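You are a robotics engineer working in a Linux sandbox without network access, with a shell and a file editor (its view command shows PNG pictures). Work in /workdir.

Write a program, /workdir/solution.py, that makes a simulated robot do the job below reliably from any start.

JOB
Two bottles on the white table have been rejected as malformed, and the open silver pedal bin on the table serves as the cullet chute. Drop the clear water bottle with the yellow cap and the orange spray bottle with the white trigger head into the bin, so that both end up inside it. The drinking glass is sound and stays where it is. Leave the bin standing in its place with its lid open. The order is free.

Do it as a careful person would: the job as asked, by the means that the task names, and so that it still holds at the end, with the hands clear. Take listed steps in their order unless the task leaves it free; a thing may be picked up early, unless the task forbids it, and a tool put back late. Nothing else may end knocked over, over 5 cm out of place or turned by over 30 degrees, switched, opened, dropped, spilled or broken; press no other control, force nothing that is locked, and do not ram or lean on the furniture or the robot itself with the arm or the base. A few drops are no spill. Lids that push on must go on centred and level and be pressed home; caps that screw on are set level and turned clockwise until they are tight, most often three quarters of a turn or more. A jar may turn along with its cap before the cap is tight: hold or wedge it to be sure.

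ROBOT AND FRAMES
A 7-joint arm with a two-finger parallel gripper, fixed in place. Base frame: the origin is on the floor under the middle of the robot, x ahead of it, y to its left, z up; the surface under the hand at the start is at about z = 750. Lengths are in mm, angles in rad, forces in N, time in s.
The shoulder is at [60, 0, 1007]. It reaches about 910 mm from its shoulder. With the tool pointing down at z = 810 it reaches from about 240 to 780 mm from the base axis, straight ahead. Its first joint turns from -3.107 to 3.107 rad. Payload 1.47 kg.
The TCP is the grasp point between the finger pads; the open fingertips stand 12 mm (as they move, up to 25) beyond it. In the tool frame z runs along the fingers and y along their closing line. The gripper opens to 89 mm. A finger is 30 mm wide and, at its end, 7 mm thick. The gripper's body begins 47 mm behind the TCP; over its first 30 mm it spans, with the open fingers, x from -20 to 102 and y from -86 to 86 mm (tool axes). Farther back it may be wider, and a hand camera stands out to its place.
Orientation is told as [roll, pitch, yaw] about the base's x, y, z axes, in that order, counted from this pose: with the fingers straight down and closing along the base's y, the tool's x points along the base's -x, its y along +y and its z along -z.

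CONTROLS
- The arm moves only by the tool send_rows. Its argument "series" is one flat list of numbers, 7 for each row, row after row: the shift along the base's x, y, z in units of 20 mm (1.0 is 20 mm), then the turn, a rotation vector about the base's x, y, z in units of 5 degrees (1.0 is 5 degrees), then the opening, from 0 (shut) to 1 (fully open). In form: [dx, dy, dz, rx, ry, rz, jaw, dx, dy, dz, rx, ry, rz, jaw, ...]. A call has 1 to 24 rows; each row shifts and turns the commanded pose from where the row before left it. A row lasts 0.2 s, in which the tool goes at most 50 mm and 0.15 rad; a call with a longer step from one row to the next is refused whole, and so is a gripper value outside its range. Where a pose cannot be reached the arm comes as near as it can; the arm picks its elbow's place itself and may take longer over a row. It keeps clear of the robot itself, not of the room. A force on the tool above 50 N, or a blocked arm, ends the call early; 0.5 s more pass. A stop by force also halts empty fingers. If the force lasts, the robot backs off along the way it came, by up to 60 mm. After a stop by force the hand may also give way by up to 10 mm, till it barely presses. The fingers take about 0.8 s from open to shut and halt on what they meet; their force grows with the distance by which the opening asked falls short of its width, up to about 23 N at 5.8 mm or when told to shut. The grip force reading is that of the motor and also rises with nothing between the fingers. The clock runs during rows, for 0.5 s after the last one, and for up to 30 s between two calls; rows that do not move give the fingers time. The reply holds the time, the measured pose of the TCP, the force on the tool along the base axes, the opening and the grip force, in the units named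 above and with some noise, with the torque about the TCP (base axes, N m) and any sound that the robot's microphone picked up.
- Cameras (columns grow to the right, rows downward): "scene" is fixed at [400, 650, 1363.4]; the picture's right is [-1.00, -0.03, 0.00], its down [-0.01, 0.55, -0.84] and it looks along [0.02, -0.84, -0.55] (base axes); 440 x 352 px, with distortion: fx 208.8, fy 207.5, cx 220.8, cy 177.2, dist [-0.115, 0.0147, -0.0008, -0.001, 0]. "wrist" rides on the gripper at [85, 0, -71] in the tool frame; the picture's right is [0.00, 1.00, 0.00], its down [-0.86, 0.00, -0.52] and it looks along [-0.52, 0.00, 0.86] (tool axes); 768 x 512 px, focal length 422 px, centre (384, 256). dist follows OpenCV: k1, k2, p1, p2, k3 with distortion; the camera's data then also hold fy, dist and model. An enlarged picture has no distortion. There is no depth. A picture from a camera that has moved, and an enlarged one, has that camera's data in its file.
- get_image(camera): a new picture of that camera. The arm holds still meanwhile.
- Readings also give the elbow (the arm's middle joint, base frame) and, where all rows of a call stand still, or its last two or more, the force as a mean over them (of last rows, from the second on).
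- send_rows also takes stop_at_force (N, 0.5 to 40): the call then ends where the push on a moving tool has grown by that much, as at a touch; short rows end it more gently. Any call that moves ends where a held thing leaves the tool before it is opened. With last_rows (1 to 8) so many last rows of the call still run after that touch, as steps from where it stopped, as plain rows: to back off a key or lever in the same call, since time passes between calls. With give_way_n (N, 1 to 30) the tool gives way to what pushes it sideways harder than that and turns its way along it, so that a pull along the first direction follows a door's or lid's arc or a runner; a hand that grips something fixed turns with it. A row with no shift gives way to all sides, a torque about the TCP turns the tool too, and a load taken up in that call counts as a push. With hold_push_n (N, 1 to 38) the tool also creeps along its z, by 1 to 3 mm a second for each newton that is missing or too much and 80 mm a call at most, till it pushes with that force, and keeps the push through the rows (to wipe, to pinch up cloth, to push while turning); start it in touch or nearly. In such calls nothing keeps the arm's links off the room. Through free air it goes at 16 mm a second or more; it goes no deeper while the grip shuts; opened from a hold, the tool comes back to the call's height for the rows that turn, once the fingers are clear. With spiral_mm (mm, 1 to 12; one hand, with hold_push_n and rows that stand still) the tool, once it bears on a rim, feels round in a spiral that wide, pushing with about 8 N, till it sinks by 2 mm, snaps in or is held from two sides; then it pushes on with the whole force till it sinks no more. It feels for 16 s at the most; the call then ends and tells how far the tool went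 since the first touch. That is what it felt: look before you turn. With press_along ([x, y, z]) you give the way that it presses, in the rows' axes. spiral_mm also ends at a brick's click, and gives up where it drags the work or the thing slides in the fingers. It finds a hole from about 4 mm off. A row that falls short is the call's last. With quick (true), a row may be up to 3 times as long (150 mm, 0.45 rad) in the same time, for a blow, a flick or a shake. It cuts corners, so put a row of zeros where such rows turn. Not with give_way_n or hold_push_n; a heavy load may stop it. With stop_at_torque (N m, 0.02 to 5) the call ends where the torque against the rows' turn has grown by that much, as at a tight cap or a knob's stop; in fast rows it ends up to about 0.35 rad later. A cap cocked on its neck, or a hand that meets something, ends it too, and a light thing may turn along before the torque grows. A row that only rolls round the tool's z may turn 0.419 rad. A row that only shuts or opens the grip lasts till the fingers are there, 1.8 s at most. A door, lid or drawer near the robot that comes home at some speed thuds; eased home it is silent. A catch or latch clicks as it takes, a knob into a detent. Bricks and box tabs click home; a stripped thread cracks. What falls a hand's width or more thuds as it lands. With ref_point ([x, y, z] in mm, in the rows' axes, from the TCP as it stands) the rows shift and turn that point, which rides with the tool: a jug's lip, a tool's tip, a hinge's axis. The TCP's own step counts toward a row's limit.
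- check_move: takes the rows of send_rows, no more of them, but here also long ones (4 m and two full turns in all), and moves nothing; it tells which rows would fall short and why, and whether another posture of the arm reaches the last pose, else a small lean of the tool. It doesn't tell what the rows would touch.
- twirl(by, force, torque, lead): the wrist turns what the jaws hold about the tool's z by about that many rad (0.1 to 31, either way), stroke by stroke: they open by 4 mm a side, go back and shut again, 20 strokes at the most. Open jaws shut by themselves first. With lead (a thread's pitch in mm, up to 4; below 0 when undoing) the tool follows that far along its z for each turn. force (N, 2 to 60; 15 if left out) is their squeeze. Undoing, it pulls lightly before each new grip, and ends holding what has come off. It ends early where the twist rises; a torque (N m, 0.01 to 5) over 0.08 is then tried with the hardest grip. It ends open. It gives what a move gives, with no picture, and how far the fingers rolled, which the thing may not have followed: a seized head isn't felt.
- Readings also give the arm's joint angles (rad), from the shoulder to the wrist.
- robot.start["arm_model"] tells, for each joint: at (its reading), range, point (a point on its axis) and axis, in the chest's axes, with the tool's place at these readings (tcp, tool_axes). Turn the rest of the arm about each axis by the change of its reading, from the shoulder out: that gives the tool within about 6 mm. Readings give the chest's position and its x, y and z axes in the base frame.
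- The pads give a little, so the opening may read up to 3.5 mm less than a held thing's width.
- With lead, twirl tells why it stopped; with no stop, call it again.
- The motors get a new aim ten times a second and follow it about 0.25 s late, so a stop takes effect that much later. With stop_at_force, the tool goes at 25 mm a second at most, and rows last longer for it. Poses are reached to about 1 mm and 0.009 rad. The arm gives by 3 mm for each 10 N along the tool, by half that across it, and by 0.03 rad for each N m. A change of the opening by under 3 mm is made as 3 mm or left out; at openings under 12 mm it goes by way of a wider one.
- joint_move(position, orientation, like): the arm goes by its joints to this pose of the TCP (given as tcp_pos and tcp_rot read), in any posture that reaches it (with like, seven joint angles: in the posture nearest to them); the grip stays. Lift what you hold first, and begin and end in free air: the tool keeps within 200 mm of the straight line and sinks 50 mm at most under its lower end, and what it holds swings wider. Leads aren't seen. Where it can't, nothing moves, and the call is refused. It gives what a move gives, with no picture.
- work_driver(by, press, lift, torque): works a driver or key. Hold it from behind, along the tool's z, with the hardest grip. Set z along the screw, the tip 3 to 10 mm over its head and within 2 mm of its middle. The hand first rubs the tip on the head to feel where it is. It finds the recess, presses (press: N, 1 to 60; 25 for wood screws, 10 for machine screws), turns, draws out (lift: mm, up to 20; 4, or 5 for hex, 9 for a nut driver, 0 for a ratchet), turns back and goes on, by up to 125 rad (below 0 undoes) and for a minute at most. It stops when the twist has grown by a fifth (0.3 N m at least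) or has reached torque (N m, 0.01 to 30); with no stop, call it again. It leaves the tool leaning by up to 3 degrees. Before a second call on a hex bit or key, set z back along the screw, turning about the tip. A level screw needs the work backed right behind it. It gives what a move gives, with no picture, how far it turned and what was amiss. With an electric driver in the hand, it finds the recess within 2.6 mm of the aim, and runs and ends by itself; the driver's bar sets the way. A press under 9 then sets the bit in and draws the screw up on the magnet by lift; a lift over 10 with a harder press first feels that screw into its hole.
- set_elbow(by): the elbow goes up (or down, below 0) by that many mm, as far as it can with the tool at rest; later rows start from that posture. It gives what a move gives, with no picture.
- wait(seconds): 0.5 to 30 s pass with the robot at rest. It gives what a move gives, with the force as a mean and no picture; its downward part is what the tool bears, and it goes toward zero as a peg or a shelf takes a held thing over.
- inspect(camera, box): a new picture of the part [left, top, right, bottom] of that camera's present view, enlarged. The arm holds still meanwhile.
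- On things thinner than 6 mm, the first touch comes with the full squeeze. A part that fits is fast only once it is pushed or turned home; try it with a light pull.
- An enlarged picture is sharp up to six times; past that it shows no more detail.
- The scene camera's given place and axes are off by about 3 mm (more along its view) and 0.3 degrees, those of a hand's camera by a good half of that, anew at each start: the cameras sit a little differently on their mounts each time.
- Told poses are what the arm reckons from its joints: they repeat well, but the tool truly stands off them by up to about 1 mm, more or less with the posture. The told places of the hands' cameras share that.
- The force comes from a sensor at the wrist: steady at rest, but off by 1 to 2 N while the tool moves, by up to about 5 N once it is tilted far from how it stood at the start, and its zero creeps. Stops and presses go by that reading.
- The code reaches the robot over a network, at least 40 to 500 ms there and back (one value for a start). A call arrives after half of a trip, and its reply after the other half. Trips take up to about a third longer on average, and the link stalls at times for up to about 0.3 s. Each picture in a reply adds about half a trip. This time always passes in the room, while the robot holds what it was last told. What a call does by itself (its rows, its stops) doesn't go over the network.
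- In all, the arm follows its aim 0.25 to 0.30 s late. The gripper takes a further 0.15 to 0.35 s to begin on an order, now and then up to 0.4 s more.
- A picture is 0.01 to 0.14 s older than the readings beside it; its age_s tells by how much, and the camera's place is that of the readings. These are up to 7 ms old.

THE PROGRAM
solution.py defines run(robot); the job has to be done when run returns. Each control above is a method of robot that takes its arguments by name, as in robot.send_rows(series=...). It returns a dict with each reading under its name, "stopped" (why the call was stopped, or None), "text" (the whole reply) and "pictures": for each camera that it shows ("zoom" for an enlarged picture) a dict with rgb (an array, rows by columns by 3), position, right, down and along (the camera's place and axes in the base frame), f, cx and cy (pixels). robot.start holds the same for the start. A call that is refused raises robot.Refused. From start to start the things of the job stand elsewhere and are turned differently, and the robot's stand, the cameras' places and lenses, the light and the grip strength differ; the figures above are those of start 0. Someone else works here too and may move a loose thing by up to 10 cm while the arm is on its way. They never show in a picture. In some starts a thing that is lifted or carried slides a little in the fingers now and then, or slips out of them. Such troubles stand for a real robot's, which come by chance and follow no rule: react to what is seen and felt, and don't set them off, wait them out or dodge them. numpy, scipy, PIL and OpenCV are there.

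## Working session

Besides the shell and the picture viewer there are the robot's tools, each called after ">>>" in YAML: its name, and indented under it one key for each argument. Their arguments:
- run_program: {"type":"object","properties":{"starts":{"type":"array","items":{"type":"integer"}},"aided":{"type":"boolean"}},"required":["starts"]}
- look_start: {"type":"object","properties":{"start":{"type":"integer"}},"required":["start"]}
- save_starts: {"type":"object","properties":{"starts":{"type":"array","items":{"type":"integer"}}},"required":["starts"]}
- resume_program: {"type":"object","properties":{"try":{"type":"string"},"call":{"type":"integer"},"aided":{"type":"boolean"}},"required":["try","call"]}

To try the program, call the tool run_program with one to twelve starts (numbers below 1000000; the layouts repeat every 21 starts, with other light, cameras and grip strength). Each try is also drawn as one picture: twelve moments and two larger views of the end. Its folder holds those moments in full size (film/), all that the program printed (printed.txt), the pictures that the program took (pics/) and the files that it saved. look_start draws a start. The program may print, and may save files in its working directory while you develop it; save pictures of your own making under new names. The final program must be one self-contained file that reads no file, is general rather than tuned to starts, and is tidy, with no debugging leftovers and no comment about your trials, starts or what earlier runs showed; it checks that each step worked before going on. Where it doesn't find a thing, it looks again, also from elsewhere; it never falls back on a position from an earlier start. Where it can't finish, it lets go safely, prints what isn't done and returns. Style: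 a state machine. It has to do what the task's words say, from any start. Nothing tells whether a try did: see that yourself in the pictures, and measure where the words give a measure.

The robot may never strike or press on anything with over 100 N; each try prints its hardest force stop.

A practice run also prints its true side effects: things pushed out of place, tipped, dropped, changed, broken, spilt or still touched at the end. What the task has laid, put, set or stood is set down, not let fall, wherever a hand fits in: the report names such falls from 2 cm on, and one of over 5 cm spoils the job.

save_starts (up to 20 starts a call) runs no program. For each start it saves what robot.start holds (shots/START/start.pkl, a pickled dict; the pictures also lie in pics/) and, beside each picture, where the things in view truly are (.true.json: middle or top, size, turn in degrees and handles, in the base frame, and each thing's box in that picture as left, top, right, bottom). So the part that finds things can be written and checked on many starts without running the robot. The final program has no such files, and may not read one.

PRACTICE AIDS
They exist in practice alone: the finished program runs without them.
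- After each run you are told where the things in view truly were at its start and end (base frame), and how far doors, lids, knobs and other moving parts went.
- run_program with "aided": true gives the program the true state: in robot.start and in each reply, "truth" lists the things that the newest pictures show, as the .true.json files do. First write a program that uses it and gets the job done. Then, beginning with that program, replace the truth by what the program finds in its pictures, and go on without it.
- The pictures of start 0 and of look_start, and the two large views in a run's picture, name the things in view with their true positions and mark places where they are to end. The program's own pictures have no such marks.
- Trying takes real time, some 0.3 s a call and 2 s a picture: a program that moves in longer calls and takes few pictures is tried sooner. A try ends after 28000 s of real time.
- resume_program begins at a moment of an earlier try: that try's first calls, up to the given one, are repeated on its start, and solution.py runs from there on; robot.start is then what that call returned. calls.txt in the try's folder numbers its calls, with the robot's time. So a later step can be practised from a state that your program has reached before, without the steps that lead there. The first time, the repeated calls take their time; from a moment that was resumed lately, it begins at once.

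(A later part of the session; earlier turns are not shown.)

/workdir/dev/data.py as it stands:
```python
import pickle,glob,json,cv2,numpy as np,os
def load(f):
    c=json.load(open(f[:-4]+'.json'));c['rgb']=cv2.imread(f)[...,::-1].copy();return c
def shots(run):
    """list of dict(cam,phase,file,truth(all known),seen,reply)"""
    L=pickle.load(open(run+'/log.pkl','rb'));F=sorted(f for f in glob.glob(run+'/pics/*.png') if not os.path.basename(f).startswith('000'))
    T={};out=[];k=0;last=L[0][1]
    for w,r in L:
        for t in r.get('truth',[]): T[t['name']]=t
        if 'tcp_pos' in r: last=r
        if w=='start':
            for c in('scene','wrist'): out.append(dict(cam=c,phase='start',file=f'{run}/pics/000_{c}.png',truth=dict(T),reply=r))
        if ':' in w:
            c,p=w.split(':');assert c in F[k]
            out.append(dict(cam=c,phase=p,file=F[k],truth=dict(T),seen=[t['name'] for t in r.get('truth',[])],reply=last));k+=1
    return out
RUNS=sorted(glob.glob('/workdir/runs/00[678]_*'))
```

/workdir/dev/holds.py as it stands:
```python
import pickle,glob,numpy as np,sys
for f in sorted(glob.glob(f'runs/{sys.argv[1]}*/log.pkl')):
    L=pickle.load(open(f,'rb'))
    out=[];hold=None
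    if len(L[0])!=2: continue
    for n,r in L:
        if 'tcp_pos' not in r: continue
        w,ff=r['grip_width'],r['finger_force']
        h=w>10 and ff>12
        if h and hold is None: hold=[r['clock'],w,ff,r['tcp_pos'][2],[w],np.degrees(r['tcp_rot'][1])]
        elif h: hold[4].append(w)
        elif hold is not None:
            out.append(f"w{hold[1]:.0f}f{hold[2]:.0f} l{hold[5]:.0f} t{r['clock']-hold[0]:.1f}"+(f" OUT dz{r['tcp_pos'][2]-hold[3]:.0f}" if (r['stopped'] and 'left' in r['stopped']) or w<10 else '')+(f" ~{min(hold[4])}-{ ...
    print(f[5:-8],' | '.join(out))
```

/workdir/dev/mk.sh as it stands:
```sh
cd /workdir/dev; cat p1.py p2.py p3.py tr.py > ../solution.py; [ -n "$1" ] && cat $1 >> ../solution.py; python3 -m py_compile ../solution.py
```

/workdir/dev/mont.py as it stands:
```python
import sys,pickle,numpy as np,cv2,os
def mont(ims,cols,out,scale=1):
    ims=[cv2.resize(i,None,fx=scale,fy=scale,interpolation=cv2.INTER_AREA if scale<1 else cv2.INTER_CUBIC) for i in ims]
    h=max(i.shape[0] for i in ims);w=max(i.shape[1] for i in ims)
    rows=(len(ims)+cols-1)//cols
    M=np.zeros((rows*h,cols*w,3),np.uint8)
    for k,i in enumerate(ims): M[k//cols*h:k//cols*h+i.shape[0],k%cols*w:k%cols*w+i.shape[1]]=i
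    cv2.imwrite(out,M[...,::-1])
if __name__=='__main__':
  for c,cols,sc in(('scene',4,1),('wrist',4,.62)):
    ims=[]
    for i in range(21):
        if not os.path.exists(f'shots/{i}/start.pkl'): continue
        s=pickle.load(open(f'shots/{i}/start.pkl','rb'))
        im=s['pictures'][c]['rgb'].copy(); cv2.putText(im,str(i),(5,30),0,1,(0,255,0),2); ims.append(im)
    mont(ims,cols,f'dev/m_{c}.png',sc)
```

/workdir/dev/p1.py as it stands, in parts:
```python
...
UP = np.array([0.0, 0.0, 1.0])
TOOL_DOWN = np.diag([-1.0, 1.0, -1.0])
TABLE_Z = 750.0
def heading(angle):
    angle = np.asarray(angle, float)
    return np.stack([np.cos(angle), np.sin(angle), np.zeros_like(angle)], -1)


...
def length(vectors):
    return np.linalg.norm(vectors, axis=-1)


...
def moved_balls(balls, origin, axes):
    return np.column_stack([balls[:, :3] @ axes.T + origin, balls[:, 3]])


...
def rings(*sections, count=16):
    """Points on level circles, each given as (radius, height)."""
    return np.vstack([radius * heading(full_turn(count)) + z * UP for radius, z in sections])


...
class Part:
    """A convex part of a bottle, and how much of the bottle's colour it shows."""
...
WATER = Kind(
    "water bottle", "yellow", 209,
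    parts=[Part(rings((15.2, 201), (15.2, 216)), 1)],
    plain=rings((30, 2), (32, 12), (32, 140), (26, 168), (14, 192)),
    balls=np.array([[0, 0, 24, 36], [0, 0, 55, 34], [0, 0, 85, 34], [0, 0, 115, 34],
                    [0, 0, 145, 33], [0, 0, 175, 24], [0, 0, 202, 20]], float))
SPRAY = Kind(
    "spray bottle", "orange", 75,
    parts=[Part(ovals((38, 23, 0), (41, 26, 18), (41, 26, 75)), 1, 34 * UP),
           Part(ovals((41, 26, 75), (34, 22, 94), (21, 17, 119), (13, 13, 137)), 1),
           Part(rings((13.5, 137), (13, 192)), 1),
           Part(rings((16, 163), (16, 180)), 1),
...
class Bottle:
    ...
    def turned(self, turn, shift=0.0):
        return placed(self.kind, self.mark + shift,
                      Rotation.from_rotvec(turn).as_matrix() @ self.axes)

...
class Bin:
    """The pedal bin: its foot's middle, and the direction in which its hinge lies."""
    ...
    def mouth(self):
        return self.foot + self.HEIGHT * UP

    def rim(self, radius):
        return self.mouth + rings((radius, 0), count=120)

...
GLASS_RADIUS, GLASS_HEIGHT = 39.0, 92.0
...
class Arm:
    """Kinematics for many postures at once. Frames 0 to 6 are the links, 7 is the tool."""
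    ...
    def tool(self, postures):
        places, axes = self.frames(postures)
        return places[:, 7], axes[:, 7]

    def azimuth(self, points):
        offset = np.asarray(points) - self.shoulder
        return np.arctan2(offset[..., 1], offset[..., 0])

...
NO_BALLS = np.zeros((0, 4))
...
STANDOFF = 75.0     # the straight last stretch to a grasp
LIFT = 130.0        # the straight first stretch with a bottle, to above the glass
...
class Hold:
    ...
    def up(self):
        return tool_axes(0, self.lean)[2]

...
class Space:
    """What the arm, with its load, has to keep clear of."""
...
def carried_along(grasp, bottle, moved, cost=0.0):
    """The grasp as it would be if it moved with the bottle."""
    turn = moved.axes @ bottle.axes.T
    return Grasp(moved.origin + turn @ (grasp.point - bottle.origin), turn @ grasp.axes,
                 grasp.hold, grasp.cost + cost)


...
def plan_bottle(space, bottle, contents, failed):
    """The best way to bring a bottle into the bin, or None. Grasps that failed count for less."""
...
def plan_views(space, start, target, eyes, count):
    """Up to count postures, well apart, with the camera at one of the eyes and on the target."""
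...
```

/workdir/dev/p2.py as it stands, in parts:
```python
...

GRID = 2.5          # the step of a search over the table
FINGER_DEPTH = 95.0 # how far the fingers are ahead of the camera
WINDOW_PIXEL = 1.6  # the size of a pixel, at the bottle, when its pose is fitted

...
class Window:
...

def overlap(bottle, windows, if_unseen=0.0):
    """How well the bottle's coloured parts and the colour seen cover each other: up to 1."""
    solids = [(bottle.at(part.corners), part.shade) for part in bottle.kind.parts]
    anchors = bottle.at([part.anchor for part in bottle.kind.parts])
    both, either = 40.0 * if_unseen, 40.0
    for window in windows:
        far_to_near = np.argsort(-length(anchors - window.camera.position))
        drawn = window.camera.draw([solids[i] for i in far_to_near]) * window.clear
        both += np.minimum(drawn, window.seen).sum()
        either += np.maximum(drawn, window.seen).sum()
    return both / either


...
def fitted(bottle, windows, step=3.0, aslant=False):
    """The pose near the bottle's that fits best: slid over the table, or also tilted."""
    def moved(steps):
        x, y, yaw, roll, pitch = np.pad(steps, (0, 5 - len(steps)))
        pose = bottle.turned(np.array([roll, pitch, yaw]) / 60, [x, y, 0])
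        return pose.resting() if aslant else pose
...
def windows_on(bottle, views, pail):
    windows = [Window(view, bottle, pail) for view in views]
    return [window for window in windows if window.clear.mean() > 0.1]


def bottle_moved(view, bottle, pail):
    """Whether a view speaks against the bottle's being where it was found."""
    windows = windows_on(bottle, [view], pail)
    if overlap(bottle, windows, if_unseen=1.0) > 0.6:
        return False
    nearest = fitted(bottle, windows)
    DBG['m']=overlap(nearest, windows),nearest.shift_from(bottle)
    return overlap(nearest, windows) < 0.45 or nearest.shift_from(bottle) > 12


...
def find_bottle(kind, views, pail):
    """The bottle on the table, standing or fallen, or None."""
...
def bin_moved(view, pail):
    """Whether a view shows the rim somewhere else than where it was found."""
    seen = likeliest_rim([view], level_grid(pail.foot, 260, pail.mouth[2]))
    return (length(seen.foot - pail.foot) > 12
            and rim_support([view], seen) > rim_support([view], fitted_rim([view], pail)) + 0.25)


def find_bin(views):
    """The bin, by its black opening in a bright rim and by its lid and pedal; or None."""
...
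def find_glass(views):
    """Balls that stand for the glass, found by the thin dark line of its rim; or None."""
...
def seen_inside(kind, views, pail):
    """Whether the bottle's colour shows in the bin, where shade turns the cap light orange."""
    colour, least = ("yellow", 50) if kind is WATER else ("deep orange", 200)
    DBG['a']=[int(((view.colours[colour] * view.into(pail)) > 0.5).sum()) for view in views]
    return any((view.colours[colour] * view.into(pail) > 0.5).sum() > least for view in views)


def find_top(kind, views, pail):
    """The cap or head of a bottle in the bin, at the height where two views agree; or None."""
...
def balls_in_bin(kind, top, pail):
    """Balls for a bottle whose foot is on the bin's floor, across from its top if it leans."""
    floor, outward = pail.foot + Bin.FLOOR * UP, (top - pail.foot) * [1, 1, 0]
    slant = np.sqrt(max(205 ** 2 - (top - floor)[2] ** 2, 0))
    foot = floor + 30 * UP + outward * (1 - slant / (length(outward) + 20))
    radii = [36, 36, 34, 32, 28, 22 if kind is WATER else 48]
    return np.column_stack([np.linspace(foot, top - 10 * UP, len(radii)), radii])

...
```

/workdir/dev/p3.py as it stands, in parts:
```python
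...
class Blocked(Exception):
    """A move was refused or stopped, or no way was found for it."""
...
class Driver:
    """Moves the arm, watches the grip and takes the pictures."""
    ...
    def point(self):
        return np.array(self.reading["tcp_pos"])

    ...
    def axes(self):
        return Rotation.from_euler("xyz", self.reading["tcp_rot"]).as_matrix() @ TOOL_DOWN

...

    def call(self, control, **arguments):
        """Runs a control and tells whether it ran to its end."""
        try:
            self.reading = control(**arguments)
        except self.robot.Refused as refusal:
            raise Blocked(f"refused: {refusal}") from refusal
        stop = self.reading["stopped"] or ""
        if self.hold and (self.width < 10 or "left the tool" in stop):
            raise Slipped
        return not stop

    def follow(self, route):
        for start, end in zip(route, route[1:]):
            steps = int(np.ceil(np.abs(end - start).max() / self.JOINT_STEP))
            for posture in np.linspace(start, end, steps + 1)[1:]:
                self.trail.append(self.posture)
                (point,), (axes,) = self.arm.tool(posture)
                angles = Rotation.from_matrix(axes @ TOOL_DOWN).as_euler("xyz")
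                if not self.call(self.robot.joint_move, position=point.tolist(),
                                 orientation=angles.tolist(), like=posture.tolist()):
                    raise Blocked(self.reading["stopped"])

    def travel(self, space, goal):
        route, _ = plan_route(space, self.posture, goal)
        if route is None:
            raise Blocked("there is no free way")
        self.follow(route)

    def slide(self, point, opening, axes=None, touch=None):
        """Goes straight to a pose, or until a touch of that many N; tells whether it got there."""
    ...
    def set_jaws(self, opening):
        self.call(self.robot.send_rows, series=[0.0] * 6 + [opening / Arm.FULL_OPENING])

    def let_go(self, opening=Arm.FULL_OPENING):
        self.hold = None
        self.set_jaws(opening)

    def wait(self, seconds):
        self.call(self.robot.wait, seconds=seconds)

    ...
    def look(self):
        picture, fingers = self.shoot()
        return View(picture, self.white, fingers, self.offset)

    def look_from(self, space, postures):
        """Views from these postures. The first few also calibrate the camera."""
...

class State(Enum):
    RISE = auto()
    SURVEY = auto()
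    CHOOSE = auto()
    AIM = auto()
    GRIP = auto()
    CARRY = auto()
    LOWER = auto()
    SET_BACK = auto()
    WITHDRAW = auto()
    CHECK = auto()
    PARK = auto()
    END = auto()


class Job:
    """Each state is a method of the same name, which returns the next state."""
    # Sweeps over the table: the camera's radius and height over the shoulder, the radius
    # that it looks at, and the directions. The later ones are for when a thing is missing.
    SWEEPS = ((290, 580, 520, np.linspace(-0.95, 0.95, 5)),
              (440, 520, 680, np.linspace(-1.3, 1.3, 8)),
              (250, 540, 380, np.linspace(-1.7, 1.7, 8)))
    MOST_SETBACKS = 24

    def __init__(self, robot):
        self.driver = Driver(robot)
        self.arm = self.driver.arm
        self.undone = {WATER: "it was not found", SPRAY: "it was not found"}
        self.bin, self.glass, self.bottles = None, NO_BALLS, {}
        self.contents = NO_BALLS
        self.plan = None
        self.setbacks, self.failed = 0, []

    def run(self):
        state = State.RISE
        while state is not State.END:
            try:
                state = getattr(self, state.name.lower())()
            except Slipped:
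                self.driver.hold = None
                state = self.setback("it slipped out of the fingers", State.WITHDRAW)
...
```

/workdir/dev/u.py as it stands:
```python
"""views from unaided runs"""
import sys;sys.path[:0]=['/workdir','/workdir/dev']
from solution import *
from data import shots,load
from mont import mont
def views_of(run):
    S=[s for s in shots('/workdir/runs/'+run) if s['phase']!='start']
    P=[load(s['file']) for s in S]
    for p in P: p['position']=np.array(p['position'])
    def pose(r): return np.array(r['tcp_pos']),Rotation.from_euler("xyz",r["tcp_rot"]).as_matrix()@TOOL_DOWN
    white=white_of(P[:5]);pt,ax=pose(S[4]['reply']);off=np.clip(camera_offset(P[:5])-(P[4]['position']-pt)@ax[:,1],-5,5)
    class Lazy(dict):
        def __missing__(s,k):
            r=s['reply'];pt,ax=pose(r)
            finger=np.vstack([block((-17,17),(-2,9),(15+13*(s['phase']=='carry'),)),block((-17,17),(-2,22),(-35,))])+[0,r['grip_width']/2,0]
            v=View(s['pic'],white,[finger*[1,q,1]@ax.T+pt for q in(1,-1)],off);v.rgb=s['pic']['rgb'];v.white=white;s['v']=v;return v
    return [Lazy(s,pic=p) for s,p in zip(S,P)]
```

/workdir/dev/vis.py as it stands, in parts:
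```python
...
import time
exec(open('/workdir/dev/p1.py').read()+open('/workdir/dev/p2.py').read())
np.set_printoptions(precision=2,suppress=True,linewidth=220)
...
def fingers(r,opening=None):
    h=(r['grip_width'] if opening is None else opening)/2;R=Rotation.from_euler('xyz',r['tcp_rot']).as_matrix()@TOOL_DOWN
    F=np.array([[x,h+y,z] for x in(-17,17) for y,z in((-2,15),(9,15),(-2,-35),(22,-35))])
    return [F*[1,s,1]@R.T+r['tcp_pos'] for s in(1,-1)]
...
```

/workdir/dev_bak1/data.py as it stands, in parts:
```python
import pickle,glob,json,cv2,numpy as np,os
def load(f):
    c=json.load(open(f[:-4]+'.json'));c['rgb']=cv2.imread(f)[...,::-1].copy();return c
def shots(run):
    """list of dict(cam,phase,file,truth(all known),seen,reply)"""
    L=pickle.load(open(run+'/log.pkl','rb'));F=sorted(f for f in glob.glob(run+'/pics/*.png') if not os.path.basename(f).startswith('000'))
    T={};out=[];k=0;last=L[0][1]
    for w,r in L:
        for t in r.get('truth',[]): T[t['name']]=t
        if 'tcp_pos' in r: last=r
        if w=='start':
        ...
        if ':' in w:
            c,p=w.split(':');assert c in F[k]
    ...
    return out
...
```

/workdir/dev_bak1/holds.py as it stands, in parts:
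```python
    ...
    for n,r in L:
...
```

```bash
cd /workdir; python3 dev/holds.py 014; for s in 2 5 10 14 15 16; do echo == $s; grep -E "^(survey|aim|lower|carry)" runs/014_start$s/notes.txt | sed 's/array//g;s/np.float[0-9]*//g;s/ bottle//g;s/  */ /g' | cut -c1-290 | tail -n +3| head -6; done
```

```text
014_start10 w31f28 l30 t6.8 | w62f28 l0 t18.9 | w24f28 l30 t21.2
014_start12 w31f28 l30 t6.3 | w31f28 l30 t16.2 | w24f28 l30 t19.4
014_start14 w31f26 l30 t4.6
014_start15 w31f21 l30 t7.4 | w24f21 l45 t18.9
014_start16 w31f28 l30 t5.7 | w24f28 l30 t1.8 OUT dz130 | w24f28 l30 t24.5
014_start2 w31f28 l30 t4.7 | w24f28 l30 t14.7 | w62f28 l0 t13.7
014_start4 w31f27 l30 t6.0 | w31f28 l30 t21.1 | w24f28 l45 t19.8
014_start5 w31f20 l45 t5.1 | w24f20 l30 t23.9
014_start6 w31f28 l30 t4.6 | w24f28 l45 t23.0
014_start7 w30f28 l30 t5.0 | w31f28 l30 t18.3 | w24f28 l30 t18.5
== 2
survey 82 92.3 cpu 14.2 [ 58.4 270.5 1413.9] 88.3 (([531.9, 18. , 750. ]), 86, [('spray', ([453.3, 637.1, 862. ]), ([90., 90., 0.]))], ([650., 715.])) {'b': ([0.36], 4.07), 'g': (2.8405695)}
aim 88 106.8 cpu 0.5 [ 424.9 597.7 1027.8] 88.3 {'m': ((0.77832675), (2.719419094265164))}
carry 98 121.9 cpu 0.1 [ 541.6 -41.3 1347. ] 23.9 {}
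lower 100 128.5 cpu 0.0 [ 542.8 -42.7 1257.7] 59.6 {}
survey 142 177.3 cpu 12.8 [ 134.8 517.1 1056.7] 88.8 (([532.4, 18.6, 750. ]), 86, [('water', ([470. , 551.3, 782. ]), ([180., 90., 90.]))], ([650., 715.])) {'b': ([0.63], 7.84), 'g': (2.9700055)}
aim 148 192.1 cpu 0.1 [448.1 506.5 939.4] 88.8 {'m': ((0.37419054), (2.8560023256292886))}
== 5
survey 64 92.2 cpu 6.8 [ 582.2 -334.8 1055.9] 88.7 (([ 454.6, -119.5, 750. ]), 176, [('water', ([667.8, -41.6, 782. ]), ([180., 90., 90.])), ('spray', ([500.5, 363.9, 862. ]), ([90., 90., 0.]))], ([650., 445.])) {'b': ([0.83], 3.71), 'g': (2.208442)}
aim 74 119.0 cpu 1.5 [ 509.2 316.7 1027.4] 88.7 {'m': ((0.77852595), (5.078131656424173))}
carry 83 133.7 cpu 0.1 [ 481.5 -118.4 1346.1] 23.9 {}
lower 85 150.5 cpu 0.0 [ 482.4 -121. 1018.8] 59.5 {}
== 10
survey 54 92.3 cpu 6.8 [ 433.6 -6.2 1071.7] 88.7 (([586.5, -71.2, 750. ]), -74, [('water', ([589. , 275.2, 782. ]), ([180., 90., 90.])), ('spray', ([493.3, 433.9, 862. ]), ([90., 90., 0.]))], ([702.5, 452.5])) {'b': ([0.89], 3.99), 'g': (2.3846788)}
aim 60 117.5 cpu 1.2 [599.4 290.5 861.4] 88.7 {}
carry 70 137.3 cpu 0.1 [ 617.8 -50.5 1263.1] 61.6 {}
lower 72 145.3 cpu 0.0 [ 616.9 -51.4 1171.9] 88.7 {}
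aim 86 170.7 cpu 0.5 [ 451. 453.9 1026.8] 88.7 {'m': ((0.76540357), (5.56887224328776))}
carry 96 190.8 cpu 0.1 [ 531.7 -101.5 1346.5] 23.9 {}
== 14
survey 61 82.5 cpu 7.2 [ 126.4 228.5 1078.9] 88.5 (([546.7, -27.6, 750. ]), -64, [('water', ([413.5, 104.6, 782. ]), ([180., 90., 90.])), ('spray', ([538.8, 385.1, 862. ]), ([90., 90., 0.]))], ([580., 545.])) {'b': ([0.85], 3.57), 'g': (1.9120754)}
aim 69 98.7 cpu 0.2 [465.5 173.4 845.9] 88.5 {'m': ((0.0), (0.515786887458425))}
survey 93 136.9 cpu 13.2 [ 270.3 404.3 1059.3] 88.5 (([545.7, -27.9, 750. ]), -64, [('water', ([413.5, 104. , 782. ]), ([180., 90., 90.])), ('spray', ([539.1, 384.9, 862. ]), ([90., 90., 0.]))], ([580., 545.])) {'b': ([0.85], 3.57), 'g': (2.0732706)}
aim 99 150.9 cpu 1.3 [466. 172.9 846.6] 88.5 {'m': ((0.0), (1.788138903093618))}
survey 123 187.7 cpu 13.8 [ 271.3 404. 1059.8] 88.5 (([546. , -27.9, 750. ]), -64, [('water', ([413.7, 103.9, 782. ]), ([180., 90., 90.])), ('spray', ([539.1, 385. , 862. ]), ([90., 90., 0.]))], ([580., 545.])) {'b': ([0.85], 3.57), 'g': (1.9872054)}
aim 129 202.0 cpu 1.2 [466.7 172. 846.3] 88.5 {'m': ((0.0), (2.3162206929513403))}
== 15
survey 89 110.9 cpu 15.7 [ 42.9 -259.3 1442.2] 88.7 (([571.3, 1.1, 750. ]), 70, [('spray', ([560.9, 484.7, 862. ]), ([90., 90., 0.]))], ([650. , 587.5])) {'b': ([0.49], 4.87), 'g': (3.4047165)}
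aim 95 125.9 cpu 0.4 [ 502.8 511.1 1016.2] 88.7 {'m': ((0.7139124), (3.6815673285185726))}
carry 107 143.8 cpu 0.1 [ 582.8 -54.4 1346.7] 23.9 {}
lower 109 152.1 cpu 0.0 [ 581.2 -54.1 1197.2] 59.6 {}
survey 151 199.7 cpu 11.0 [ 370.2 649.8 1053.9] 88.7 (([571.6, 3.7, 750. ]), 70, [('water', ([655.8, 469. , 782. ]), ([180., 90., 90.]))], ([650. , 587.5])) {'b': ([0.58], 8.41), 'g': (6.908548)}
aim 155 212.2 cpu 0.1 [605.7 406.9 939.5] 88.7 {'m': ((0.36330873), (3.0663825208505666))}
== 16
survey 86 101.0 cpu 12.9 [ 57.7 270. 1414. ] 88.8 (([ 421.1, -277.6, 750. ]), 10, [('spray', ([365.8, 265.4, 862. ]), ([90., 90., 0.]))], ([550., 145.])) {'b': ([0.01], 1.24), 'g': (3.7621741)}
aim 93 117.9 cpu 0.3 [ 394.9 260.3 1027.1] 88.8 {'m': ((0.74465394), (4.159485474618728))}
carry 98 126.9 cpu 0.0 [ 359. 265. 1091.4] 0.0 {}
survey 155 191.5 cpu 14.2 [ 58.2 270.4 1413.6] 88.8 (([ 421.1, -277.9, 750. ]), 10, [('spray', ([364.9, 266. , 862. ]), ([90., 90., 0.]))], ([550., 145.])) {'b': ([], 0.79), 'g': (3.755605)}
aim 163 211.0 cpu 0.2 [ 318.3 276.3 1026.7] 88.8 {}
carry 179 231.8 cpu 0.1 [ 370.4 -306.2 1346.2] 23.9 {}
```

```bash
cd /workdir; python3 - <<'E'
import sys;sys.path.insert(0,'dev')
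from u import *
ims=[]
V=[s for s in views_of('014_start14') if s['phase']=='aim'][2:4]+[s for s in views_of('014_start2') if s['phase']=='aim'][4:5]+[s for s in views_of('014_start15') if s['phase']=='aim'][4:5]
for s in V:
    v=s['v'];ims+=[v.rgb,(np.dstack([v.colours['orange'],v.colours['yellow'],0*v.grey])*255).astype(np.uint8)]
mont(ims,4,'dev/a.png',.6)
E
```

```text
(no output)
```

View /workdir/dev/a.png

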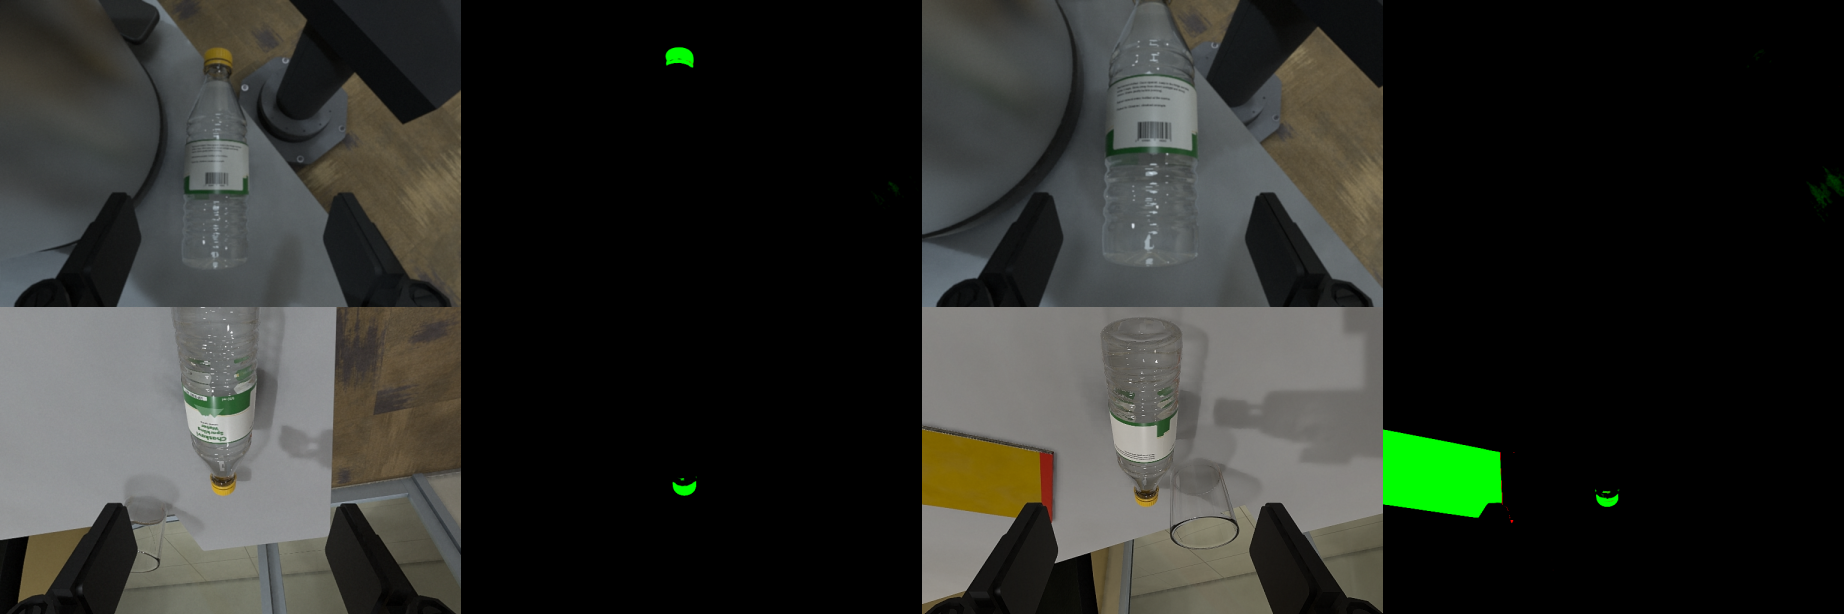

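```bash
cd /workdir; python3 - <<'E'
p=open('dev/p1.py').read()
p=p.replace("parts=[Part(rings((15.2, 201), (15.2, 216)), 1)],","parts=[Part(rings((15.2, 201), (15.2, 216)), 1), Part(rings((14, 186), (14, 201)), 0)],")
open('dev/p1.py','w').write(p)
p=open('dev/p2.py').read()
p=p.replace('''def overlap(bottle, windows, if_unseen=0.0):
    """How well the bottle's coloured parts and the colour seen cover each other: up to 1."""''','''def overlap(bottle, windows, credit=0.0):
    """How well the bottle's coloured parts and the colour seen cover each other: up to 1.

    The credit, in pixels, counts as covered; it decides where little of the bottle is in view.
    """''')
p=p.replace("both, either = 40.0 * if_unseen, 40.0","both, either = credit, max(credit, 40.0)")
p=p.replace("overlap(bottle, windows, if_unseen=1.0) > 0.6","overlap(bottle, windows, credit=150.0) > 0.6")
p=p.replace("""GRID = 2.5          # the step of a search over the table
FINGER_DEPTH = 95.0 # how far the fingers are ahead of the camera
WINDOW_PIXEL = 1.6  #""","""GRID = 2.5              # the step of a search over the table
FINGER_DEPTH = 95.0     # how far the fingers are ahead of the camera
WINDOW_PIXEL = 1.6      #""")
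open('dev/p2.py','w').write(p)

p=open('dev/p3.py').read()
old=p[p.index('    def follow(self, route)'):p.index('    def travel(self')]
new='''    def step_to(self, posture):
        (point,), (axes,) = self.arm.tool(posture)
        angles = Rotation.from_matrix(axes @ TOOL_DOWN).as_euler("xyz")
        if not self.call(self.robot.joint_move, position=point.tolist(),
                         orientation=angles.tolist(), like=posture.tolist()):
            raise Blocked(self.reading["stopped"])

    def follow(self, route):
        for start, end in zip(route, route[1:]):
            steps = int(np.ceil(np.abs(end - start).max() / self.JOINT_STEP))
            for posture in np.linspace(start, end, steps + 1)[1:]:
                self.trail.append(self.posture)
                self.step_to(posture)

    def retrace(self):
        """Goes back through the postures that the arm has passed since it took hold."""
        while self.trail:
            self.step_to(self.trail[-1])
            self.trail.pop()

'''
p=p.replace(old,new)
i=p.index('class State(Enum)')
p=p[:i]+'''class State(Enum):
    RISE = auto()
    SURVEY = auto()
    CHOOSE = auto()
    AIM = auto()
    GRIP = auto()
    CARRY = auto()
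    LOWER = auto()
    WITHDRAW = auto()
    CHECK = auto()
    TAKE_BACK = auto()
    SET_DOWN = auto()
    PARK = auto()
    END = auto()


class Job:
    """Each state is a method of the same name, which returns the next state."""
    # Sweeps over the table: the camera's radius and height over the shoulder, the radius
    # that it looks at, and the directions. The later ones are for when a thing is missing.
    SWEEPS = ((290, 580, 520, np.linspace(-0.95, 0.95, 5)),
              (440, 520, 680, np.linspace(-1.3, 1.3, 8)),
              (250, 540, 380, np.linspace(-1.7, 1.7, 8)))
    MOST_ATTEMPTS = 20      # for each bottle
    MOST_BLOCKS = 5

    def __init__(self, robot):
        self.driver = Driver(robot)
        self.arm = self.driver.arm
        self.undone = {WATER: "it was not found", SPRAY: "it was not found"}
        self.failed_grasps = {WATER: [], SPRAY: []}
        self.blocks = 0
        self.bin, self.glass, self.bottles = None, NO_BALLS, {}
        self.contents = NO_BALLS
        self.plan = None

    def run(self):
        state = State.RISE
        while state is not State.END:
            try:
                state = getattr(self, state.name.lower())()
            except Slipped:
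                self.driver.hold = None
                state = self.setback("it slipped out of the fingers", State.WITHDRAW)
            except Blocked as reason:
                state = self.after_block(state, reason)
        for kind, reason in self.undone.items():
            print(f"Not done: the {kind.name} was not seen inside the bin; {reason}.")
        if not self.undone:
            print("Done: both bottles are in the bin.")

    def setback(self, reason, state):
        kind = self.plan.bottle.kind
        print(f"Setback with the {kind.name}: {reason}.")
        self.undone[kind] = reason
        self.failed_grasps[kind].append(self.plan.pick.grasp)
        return state

    def after_block(self, state, reason):
        print(f"Blocked in {state.name}: {reason}")
        self.blocks += 1
        if state in (State.PARK, State.SET_DOWN):
            return State.END
        if state is State.TAKE_BACK:
            return State.SET_DOWN
        if state in (State.AIM, State.GRIP, State.CARRY, State.LOWER):
            return self.setback("the arm was blocked",
                                State.TAKE_BACK if self.driver.hold else State.SURVEY)
        return State.SURVEY

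    def space(self, without=None):
        """The room for the arm. Only for a fallen bottle does it go lower than the glass's top."""
        things = [bottle.balls for kind, bottle in self.bottles.items() if kind is not without]
        low = not all(bottle.standing for bottle in self.bottles.values())
        return Space(self.arm, self.bin, np.vstack([self.glass if low else NO_BALLS, *things]),
                     floor=TABLE_Z + (0 if low else GLASS_HEIGHT))

    def look_at(self, target, eyes, count):
        space = self.space()
        return self.driver.look_from(
            space, plan_views(space, self.driver.posture, target, eyes, count))

    def lookouts(self, radius, height, reach, directions):
        postures, shoulder = [self.driver.posture], self.arm.shoulder
        for direction in directions:
            target = np.r_[shoulder[:2], TABLE_Z + 100] + reach * heading(direction)
            eyes = [shoulder + r * heading(direction) + z * UP
                    for r in (radius, radius + 40) for z in (height, height - 30)]
            postures += plan_views(self.space(), postures[-1], target, eyes, 1)
        return postures[1:]

    def locate(self, kind, views):
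        """Finds a bottle; a fallen one gets a closer look, as it may lie in any way."""
        bottle = find_bottle(kind, views, self.bin)
        if bottle and not bottle.standing:
            eyes = bottle.middle + rings((130, 380), (230, 400), (330, 380), count=10)
            views = views + self.look_at(bottle.middle, eyes, 3)
            bottle = find_bottle(kind, views, self.bin)
        glass = find_glass(views)
        self.glass = self.glass if glass is None else glass
        return bottle

    def back_off(self):
        driver = self.driver
        driver.let_go()
        driver.slide(driver.point - STANDOFF * driver.axes[:, 2], Arm.FULL_OPENING)

    def rise(self):
        """Draws the hand in and up, above anything that stands on the table."""
        direction = np.clip(self.arm.azimuth(self.driver.point), -0.8, 0.8)
        self.driver.slide(self.arm.shoulder + 170 * heading(direction) + 372 * UP, Arm.FULL_OPENING)
        return State.SURVEY

    def survey(self):
        """Finds the bin, the glass and the bottles that are still to go in."""
        if self.blocks > self.MOST_BLOCKS:
            self.undone = dict.fromkeys(self.undone, "the arm was blocked too often")
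            return State.PARK
        earlier, found = [], {}
        for *sweep, directions in self.SWEEPS:
            order = -1 if self.arm.azimuth(self.driver.point) > 0 else 1
            latest = self.driver.look_from(self.space(), self.lookouts(*sweep, directions[::order]))
            views, earlier = earlier + latest, latest
            self.bin = find_bin(views) or self.bin
            if self.bin:
                found = {kind: found.get(kind) or self.locate(kind, views) for kind in self.undone}
                if all(found.values()):
                    break
        self.bottles = {kind: bottle for kind, bottle in found.items() if bottle}
        if not self.bin:
            self.undone = dict.fromkeys(self.undone, "the bin was not found")
        return State.CHOOSE

    def choose(self):
        """The water bottle goes first where it can: if knocked, it would roll away."""
        for kind, bottle in self.bottles.items():
            failed = self.failed_grasps[kind]
            if len(failed) < self.MOST_ATTEMPTS:
                self.plan = plan_bottle(self.space(without=kind), bottle, self.contents, failed)
                if self.plan:
                    return State.AIM
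                self.undone[kind] = "the arm has no safe way to take it"
        return State.PARK

    def aim(self):
        """Comes up to the bottle, sees that it is still there, and corrects the grasp."""
        bottle, pick = self.plan.bottle, self.plan.pick
        views = []
        for posture in (pick.hover, pick.before):
            views += self.driver.look_from(self.space(), [posture])
            if bottle_moved(views[-1], bottle, self.bin) or bin_moved(views[-1], self.bin):
                return self.setback("things were no longer where they had been seen", State.SURVEY)
        self.plan.bottle = fitted(bottle, windows_on(bottle, views, self.bin))
        pick.grasp = carried_along(pick.grasp, bottle, self.plan.bottle)
        return State.GRIP

    def grip(self):
        """Feels its way round the bottle, looks once more, and shuts the fingers."""
        driver, grasp = self.driver, self.plan.pick.grasp
        driver.slide(grasp.point - (STANDOFF - 10) * grasp.axes[:, 2], Arm.FULL_OPENING, grasp.axes)
        driver.slide(grasp.point, Arm.FULL_OPENING, grasp.axes, touch=7)
        if length(driver.point - grasp.point) > 8:
            trouble = "the fingers met something on their way"
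        elif bottle_moved(driver.look(), self.plan.bottle, self.bin):
            trouble = "it was not between the fingers"
        else:
            driver.set_jaws(0)
            if abs(driver.width - grasp.hold.width) < 7:
                driver.hold, driver.trail = grasp.hold, []
                return State.CARRY
            trouble = "the fingers did not close on it as they should"
        self.back_off()
        return self.setback(trouble, State.SURVEY)

    def carry(self):
        """Lifts the bottle, brings it over the opening and sees that the bin is still there."""
        driver = self.driver
        if not driver.slide(self.plan.pick.grasp.point + LIFT * UP, 0):
            raise Blocked(driver.reading["stopped"])
        for leg in zip(self.plan.route, self.plan.route[1:]):
            if abs(driver.width - driver.hold.width) > 12:
                return self.setback("it slid too far in the fingers", State.TAKE_BACK)
            driver.follow(leg)
        if bin_moved(driver.look(), self.bin):
            return self.setback("the bin was no longer where it had been seen", State.TAKE_BACK)
        return State.LOWER

    def lower(self):
        """Lowers the bottle until it touches down or the hand can go no deeper, and lets go."""
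        driver, hold = self.driver, self.driver.hold
        (point,), (axes,) = self.arm.tool(self.plan.drop.way[-1])
        driver.trail.append(driver.posture)
        arrived = driver.slide(point, 0, axes, touch=4)
        if not arrived and driver.underside() > self.bin.mouth[2] - 25:
            return self.setback("it met something at the bin's rim", State.TAKE_BACK)
        driver.let_go(hold.release_opening)
        self.undone[self.plan.bottle.kind] = "it was let go in the bin"
        return State.WITHDRAW

    def withdraw(self):
        """Lets the bottle come to rest, and draws the empty hand out of the bin if it is in it."""
        driver = self.driver
        driver.wait(1.5)
        offset = driver.point - self.bin.mouth
        if length(offset[:2]) < Bin.OUTER and offset[2] < 75:
            driver.slide(driver.point + (75 - offset[2]) * UP, driver.width)
        driver.let_go()
        return State.CHECK

    def check(self):
        """Looks into the bin for the bottle, and notes the room that it takes up."""
        kind = self.plan.bottle.kind
        for eyes in (rings((45, 200), (45, 260), (60, 340), count=8), rings((90, 200), (90, 280))):
            views = self.look_at(self.bin.foot + 120 * UP, self.bin.mouth + eyes, 2)
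            if seen_inside(kind, views, self.bin):
                break
        else:
            return State.SURVEY
        top = find_top(kind, views, self.bin)
        if top is not None:
            self.contents = balls_in_bin(kind, top, self.bin)
            if top[2] > self.bin.mouth[2]:
                print(f"The {kind.name} is in the bin, but its top stands above the rim.")
        del self.undone[kind], self.bottles[kind]
        return State.CHOOSE if len(self.bottles) == len(self.undone) else State.SURVEY

    def take_back(self):
        """Brings the held bottle back over the place where it was taken."""
        self.driver.retrace()
        return State.SET_DOWN

    def set_down(self):
        """Lowers the held bottle until something bears it, and only then lets go."""
        driver = self.driver
        depth = driver.underside() - TABLE_Z + 30
        if driver.slide(driver.point - depth * UP, 0, touch=4):
            return self.setback("it is still held, as nothing is under it to bear it", State.END)
        self.back_off()
        return State.SURVEY

    def park(self):
        """Leaves the hand high up and clear of everything."""
        *sweep, directions = self.SWEEPS[0]
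        direction = np.clip(self.arm.azimuth(self.driver.point), directions[0], directions[-1])
        for posture in self.lookouts(*sweep, [direction]):
            self.driver.travel(self.space(), posture)
        return State.END


def run(robot):
    Job(robot).run()
'''
p=p.replace('''    def call(self, control''','''    def underside(self):
        """The height of the lowest of the held bottle's balls."""
        balls = moved_balls(self.hold.balls, self.point, self.axes)
        return (balls[:, 2] - balls[:, 3]).min()

    def call(self, control''')
open('dev/p3.py','w').write(p)
E
cat > dev/h_move.py <<'E'
def HOOK(job):
    """Falsifies the believed place of a thing once, as if it had been moved."""
    rng=np.random.default_rng(int(abs(job.driver.point[1])*10)+int(job.driver.point[0]*10))
    old=job.choose;n=[0];oc=job.carry;m=[0]
    def choose():
        n[0]+=1;sh=heading(rng.uniform(0,7))*rng.choice([8,15,25,50,100])
        if n[0]==1: job.bottles[WATER]=job.bottles[WATER].turned([0,0,0],sh);print('fake water',sh)
        elif WATER not in job.bottles and job.bottles and n[0]<50:
            n[0]=50;a=rng.choice([0,.3,-.6]);job.bottles[SPRAY]=job.bottles[SPRAY].turned([0,0,a],sh);print('fake spray',sh,a)
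        return old()
    def carry():
        s=oc();m[0]+=1
        if m[0] in(1,3) and rng.random()<.6: return job.setback('FAKE',State.TAKE_BACK)
        return s
    job.choose=choose;job.carry=carry
E
bash dev/mk.sh h_move.py
```

```text
(no output)
```

>>> run_program:
  starts: [21,24,26,27,28,30,31,32]

```text
start 21: the program ran to its end; ended at 438 s after 300 calls; force stops 0; side effects: none; picture: runs/015_start21/film.png
truly, at the start (base frame, mm): water bottle middle [336.0, 370.0, 856.0], turned -81.0 degrees; pedal bin middle [457.0, -173.0, 922.0], turned -176.0 degrees; small spray bottle middle [469.0, 371.0, 862.0], turned 149.0 degrees; pedal bin lid middle [467.0, -321.0, 1224.0], turned to 94.0 degrees (shut 0.0, open 94.0); lid middle [336.0, 370.0, 960.0], turned -81.0 degrees
truly, at the end (base frame, mm): water bottle middle [442.0, -115.0, 880.0], turned -152.0 degrees; pedal bin middle [457.0, -173.0, 922.0], turned -176.0 degrees; small spray bottle middle [465.0, -246.0, 886.0], turned 153.0 degrees; pedal bin lid middle [467.0, -321.0, 1224.0], turned to 94.0 degrees (shut 0.0, open 94.0)
truly, parts that move: pedal bin lid turns from 0 (shut) to 94 (open) degrees: 94 at the start, 94 to 94 on the way, 94 at the end; small spray bottle trigger turns from 0 (shut) to 20 (open) degrees: -0 at the start, -0 to -0 on the way, -0 at the end; pedal turns from 0 (shut) to 6 (open) degrees: -0 at the start, -0 to -0 on the way, -0 at the end; left notepad cover turns from 0 (shut) to 182 (open) degrees: -0 at the start, -0 to -0 on the way, -0 at the end
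fake water [-50.    1.5   0. ]
Setback with the water bottle: things were no longer where they had been seen.
Setback with the water bottle: FAKE.
fake spray [-13.9   5.6   0. ] 0.3
Setback with the spray bottle: things were no longer where they had been seen.
Setback with the spray bottle: it slipped out of the fingers.
Setback with the spray bottle: it slipped out of the fingers.
Setback with the spray bottle: it slipped out of the fingers.
Setback with the spray bottle: it slipped out of the fingers.
Setback with the spray bottle: FAKE.
Done: both bottles are in the bin.

start 24: the program ran to its end; ended at 219 s after 140 calls; force stops 0; side effects: none; picture: runs/015_start24/film.png
truly, at the start (base frame, mm): water bottle middle [532.0, -54.0, 856.0], turned 146.0 degrees; pedal bin middle [436.0, -420.0, 922.0], turned -9.0 degrees; small spray bottle middle [712.0, -43.0, 862.0], turned -63.0 degrees; pedal bin lid middle [458.0, -274.0, 1224.0], turned to 94.0 degrees (shut 0.0, open 94.0); lid middle [532.0, -54.0, 960.0], turned 146.0 degrees
truly, at the end (base frame, mm): water bottle middle [436.0, -427.0, 806.0], turned 96.0 degrees; pedal bin middle [436.0, -421.0, 922.0], turned -8.0 degrees; small spray bottle middle [430.0, -503.0, 886.0], turned 5.0 degrees; pedal bin lid middle [457.0, -274.0, 1224.0], turned to 94.0 degrees (shut 0.0, open 94.0)
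truly, parts that move: pedal bin lid turns from 0 (shut) to 94 (open) degrees: 94 at the start, 94 to 94 on the way, 94 at the end; small spray bottle trigger turns from 0 (shut) to 20 (open) degrees: -0 at the start, -0 to -0 on the way, -0 at the end; pedal turns from 0 (shut) to 6 (open) degrees: -0 at the start, -0 to -0 on the way, -0 at the end; left notepad cover turns from 0 (shut) to 182 (open) degrees: -0 at the start, -0 to -0 on the way, -0 at the end
fake water [ 7.9 -1.5  0. ]
Setback with the water bottle: FAKE.
fake spray [12.2  8.8  0. ] 0.3
Setback with the spray bottle: things were no longer where they had been seen.
Done: both bottles are in the bin.

start 26: the program ran to its end; ended at 381 s after 258 calls; force stops 0; side effects: none; picture: runs/015_start26/film.png
truly, at the start (base frame, mm): water bottle middle [504.0, 89.0, 856.0], turned 48.0 degrees; pedal bin middle [453.0, -121.0, 922.0], turned 176.0 degrees; small spray bottle middle [497.0, 362.0, 862.0], turned -79.0 degrees; pedal bin lid middle [444.0, -269.0, 1224.0], turned to 94.0 degrees (shut 0.0, open 94.0); lid middle [504.0, 89.0, 960.0], turned 48.0 degrees
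truly, at the end (base frame, mm): water bottle middle [513.0, -166.0, 880.0], turned 71.0 degrees; pedal bin middle [451.0, -121.0, 922.0], turned 177.0 degrees; small spray bottle middle [451.0, -120.0, 822.0], turned 149.0 degrees; pedal bin lid middle [443.0, -269.0, 1224.0], turned to 94.0 degrees (shut 0.0, open 94.0)
truly, parts that move: pedal bin lid turns from 0 (shut) to 94 (open) degrees: 94 at the start, 94 to 94 on the way, 94 at the end; small spray bottle trigger turns from 0 (shut) to 20 (open) degrees: -0 at the start, -0 to -0 on the way, -0 at the end; pedal turns from 0 (shut) to 6 (open) degrees: -0 at the start, -0 to -0 on the way, -0 at the end; right notepad cover turns from 0 (shut) to 182 (open) degrees: -0 at the start, -0 to -0 on the way, -0 at the end
fake water [  1.9 -14.9   0. ]
Setback with the water bottle: things were no longer where they had been seen.
Setback with the water bottle: FAKE.
fake spray [84.9 52.9  0. ] 0.3
Setback with the spray bottle: things were no longer where they had been seen.
Setback with the spray bottle: it slipped out of the fingers.
Setback with the spray bottle: it slipped out of the fingers.
Setback with the spray bottle: it slipped out of the fingers.
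Done: both bottles are in the bin.

start 27: the program ran to its end; ended at 274 s after 174 calls; force stops 0; side effects: none; picture: runs/015_start27/film.png
truly, at the start (base frame, mm): water bottle middle [432.0, 489.0, 856.0], turned -84.0 degrees; pedal bin middle [555.0, 72.0, 922.0], turned -9.0 degrees; small spray bottle middle [525.0, 298.0, 862.0], turned 103.0 degrees; pedal bin lid middle [579.0, 218.0, 1224.0], turned to 94.0 degrees (shut 0.0, open 94.0)
truly, at the end (base frame, mm): water bottle middle [495.0, 71.0, 880.0], turned -137.0 degrees; pedal bin middle [555.0, 72.0, 922.0], turned -9.0 degrees; small spray bottle middle [703.0, 476.0, 772.0], turned -16.0 degrees; pedal bin lid middle [579.0, 218.0, 1224.0], turned to 94.0 degrees (shut 0.0, open 94.0)
truly, parts that move: pedal bin lid turns from 0 (shut) to 94 (open) degrees: 94 at the start, 94 to 94 on the way, 94 at the end; small spray bottle trigger turns from 0 (shut) to 20 (open) degrees: -0 at the start, -0 to -0 on the way, -0 at the end; pedal turns from 0 (shut) to 6 (open) degrees: -0 at the start, -0 to -0 on the way, -0 at the end
fake water [-43.9  23.9   0. ]
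Setback with the water bottle: things were no longer where they had been seen.
Setback with the water bottle: FAKE.
fake spray [6.7 4.4 0. ] 0.3
Setback with the spray bottle: things were no longer where they had been seen.
Setback with the spray bottle: FAKE.
Setback with the spray bottle: it slipped out of the fingers.
Not done: the spray bottle was not seen inside the bin; the arm has no safe way to take it.

start 28: the program ran to its end; ended at 304 s after 203 calls; force stops 0; side effects: none; picture: runs/015_start28/film.png
truly, at the start (base frame, mm): water bottle middle [555.0, 221.0, 856.0], turned -2.0 degrees; pedal bin middle [552.0, -38.0, 922.0], turned -174.0 degrees; small spray bottle middle [498.0, 369.0, 862.0], turned -51.0 degrees; lid middle [555.0, 221.0, 960.0], turned -2.0 degrees; pedal bin lid middle [568.0, -185.0, 1224.0], turned to 94.0 degrees (shut 0.0, open 94.0)
truly, at the end (base frame, mm): water bottle middle [505.0, -5.0, 880.0], turned 1.0 degrees; pedal bin middle [552.0, -38.0, 922.0], turned -174.0 degrees; small spray bottle middle [585.0, -66.0, 886.0], turned -82.0 degrees; pedal bin lid middle [568.0, -185.0, 1224.0], turned to 94.0 degrees (shut 0.0, open 94.0)
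truly, parts that move: pedal bin lid turns from 0 (shut) to 94 (open) degrees: 94 at the start, 94 to 94 on the way, 94 at the end; pedal turns from 0 (shut) to 6 (open) degrees: -0 at the start, -0 to -0 on the way, -0 at the end; small spray bottle trigger turns from 0 (shut) to 20 (open) degrees: -0 at the start, -0 to -0 on the way, -0 at the end; left notepad cover turns from 0 (shut) to 182 (open) degrees: -0 at the start, -0 to -0 on the way, -0 at the end
fake water [ 5.8 13.9  0. ]
Setback with the water bottle: things were no longer where they had been seen.
Setback with the water bottle: FAKE.
fake spray [-36.4 -93.2   0. ] -0.6
Setback with the spray bottle: things were no longer where they had been seen.
Setback with the spray bottle: it slipped out of the fingers.
Setback with the spray bottle: FAKE.
Done: both bottles are in the bin.

start 30: the program ran to its end; ended at 310 s after 197 calls; force stops 0; side effects: none; picture: runs/015_start30/film.png
truly, at the start (base frame, mm): water bottle middle [401.0, 676.0, 856.0], turned -109.0 degrees; pedal bin middle [555.0, -12.0, 922.0], turned 23.0 degrees; small spray bottle middle [442.0, 567.0, 862.0], turned 151.0 degrees
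truly, at the end (base frame, mm): water bottle middle [507.0, -49.0, 880.0], turned -173.0 degrees; pedal bin middle [555.0, -12.0, 922.0], turned 23.0 degrees; small spray bottle middle [624.0, 14.0, 886.0], turned 146.0 degrees; pedal bin lid middle [499.0, 125.0, 1224.0], turned to 94.0 degrees (shut 0.0, open 94.0)
truly, parts that move: pedal bin lid turns from 0 (shut) to 94 (open) degrees: 94 at the start, 94 to 94 on the way, 94 at the end; small spray bottle trigger turns from 0 (shut) to 20 (open) degrees: -0 at the start, -0 to -0 on the way, -0 at the end; pedal turns from 0 (shut) to 6 (open) degrees: -0 at the start, -0 to -0 on the way, -0 at the end
fake water [13.5 -6.5  0. ]
Setback with the water bottle: things were no longer where they had been seen.
Setback with the water bottle: FAKE.
fake spray [11.3  9.9  0. ] 0.3
Setback with the spray bottle: things were no longer where they had been seen.
Setback with the spray bottle: FAKE.
Done: both bottles are in the bin.

start 31: the program ran to its end; ended at 146 s after 87 calls; force stops 0; side effects: none; picture: runs/015_start31/film.png
truly, at the start (base frame, mm): water bottle middle [464.0, 198.0, 856.0], turned -55.0 degrees; pedal bin middle [582.0, -72.0, 922.0], turned -74.0 degrees; small spray bottle middle [492.0, 429.0, 862.0], turned 153.0 degrees
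truly, at the end (base frame, mm): water bottle middle [529.0, -37.0, 880.0], turned -71.0 degrees; pedal bin middle [582.0, -72.0, 922.0], turned -74.0 degrees; small spray bottle middle [584.0, -72.0, 833.0], turned 173.0 degrees; pedal bin lid middle [724.0, -31.0, 1224.0], turned to 94.0 degrees (shut 0.0, open 94.0)
truly, parts that move: pedal bin lid turns from 0 (shut) to 94 (open) degrees: 94 at the start, 94 to 94 on the way, 94 at the end; pedal turns from 0 (shut) to 6 (open) degrees: -0 at the start, -0 to -0 on the way, -0 at the end; small spray bottle trigger turns from 0 (shut) to 20 (open) degrees: -0 at the start, -0 to -0 on the way, -0 at the end
fake water [6.1 5.2 0. ]
fake spray [-23.6   8.4   0. ] 0.3
Setback with the spray bottle: things were no longer where they had been seen.
Done: both bottles are in the bin.

start 32: the program ran to its end; ended at 246 s after 165 calls; force stops 0; side effects: none; picture: runs/015_start32/film.png
truly, at the start (base frame, mm): water bottle middle [351.0, 147.0, 856.0], turned 69.0 degrees; pedal bin middle [542.0, -389.0, 922.0], turned 7.0 degrees; small spray bottle middle [453.0, 430.0, 862.0], turned 179.0 degrees; lid middle [351.0, 147.0, 960.0], turned 69.0 degrees; pedal bin lid middle [523.0, -242.0, 1224.0], turned to 94.0 degrees (shut 0.0, open 94.0)
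truly, at the end (base frame, mm): water bottle middle [494.0, -429.0, 880.0], turned -85.0 degrees; pedal bin middle [542.0, -389.0, 922.0], turned 7.0 degrees; small spray bottle middle [605.0, -367.0, 887.0], turned 176.0 degrees; pedal bin lid middle [523.0, -242.0, 1224.0], turned to 94.0 degrees (shut 0.0, open 94.0)
truly, parts that move: pedal bin lid turns from 0 (shut) to 94 (open) degrees: 94 at the start, 94 to 94 on the way, 94 at the end; small spray bottle trigger turns from 0 (shut) to 20 (open) degrees: -0 at the start, -0 to -0 on the way, -0 at the end; pedal turns from 0 (shut) to 6 (open) degrees: -0 at the start, -0 to -0 on the way, -0 at the end
fake water [-23.5  -8.7   0. ]
Setback with the water bottle: things were no longer where they had been seen.
Setback with the water bottle: FAKE.
fake spray [-8.7 12.2  0. ] 0.0
Setback with the spray bottle: things were no longer where they had been seen.
Done: both bottles are in the bin.
```

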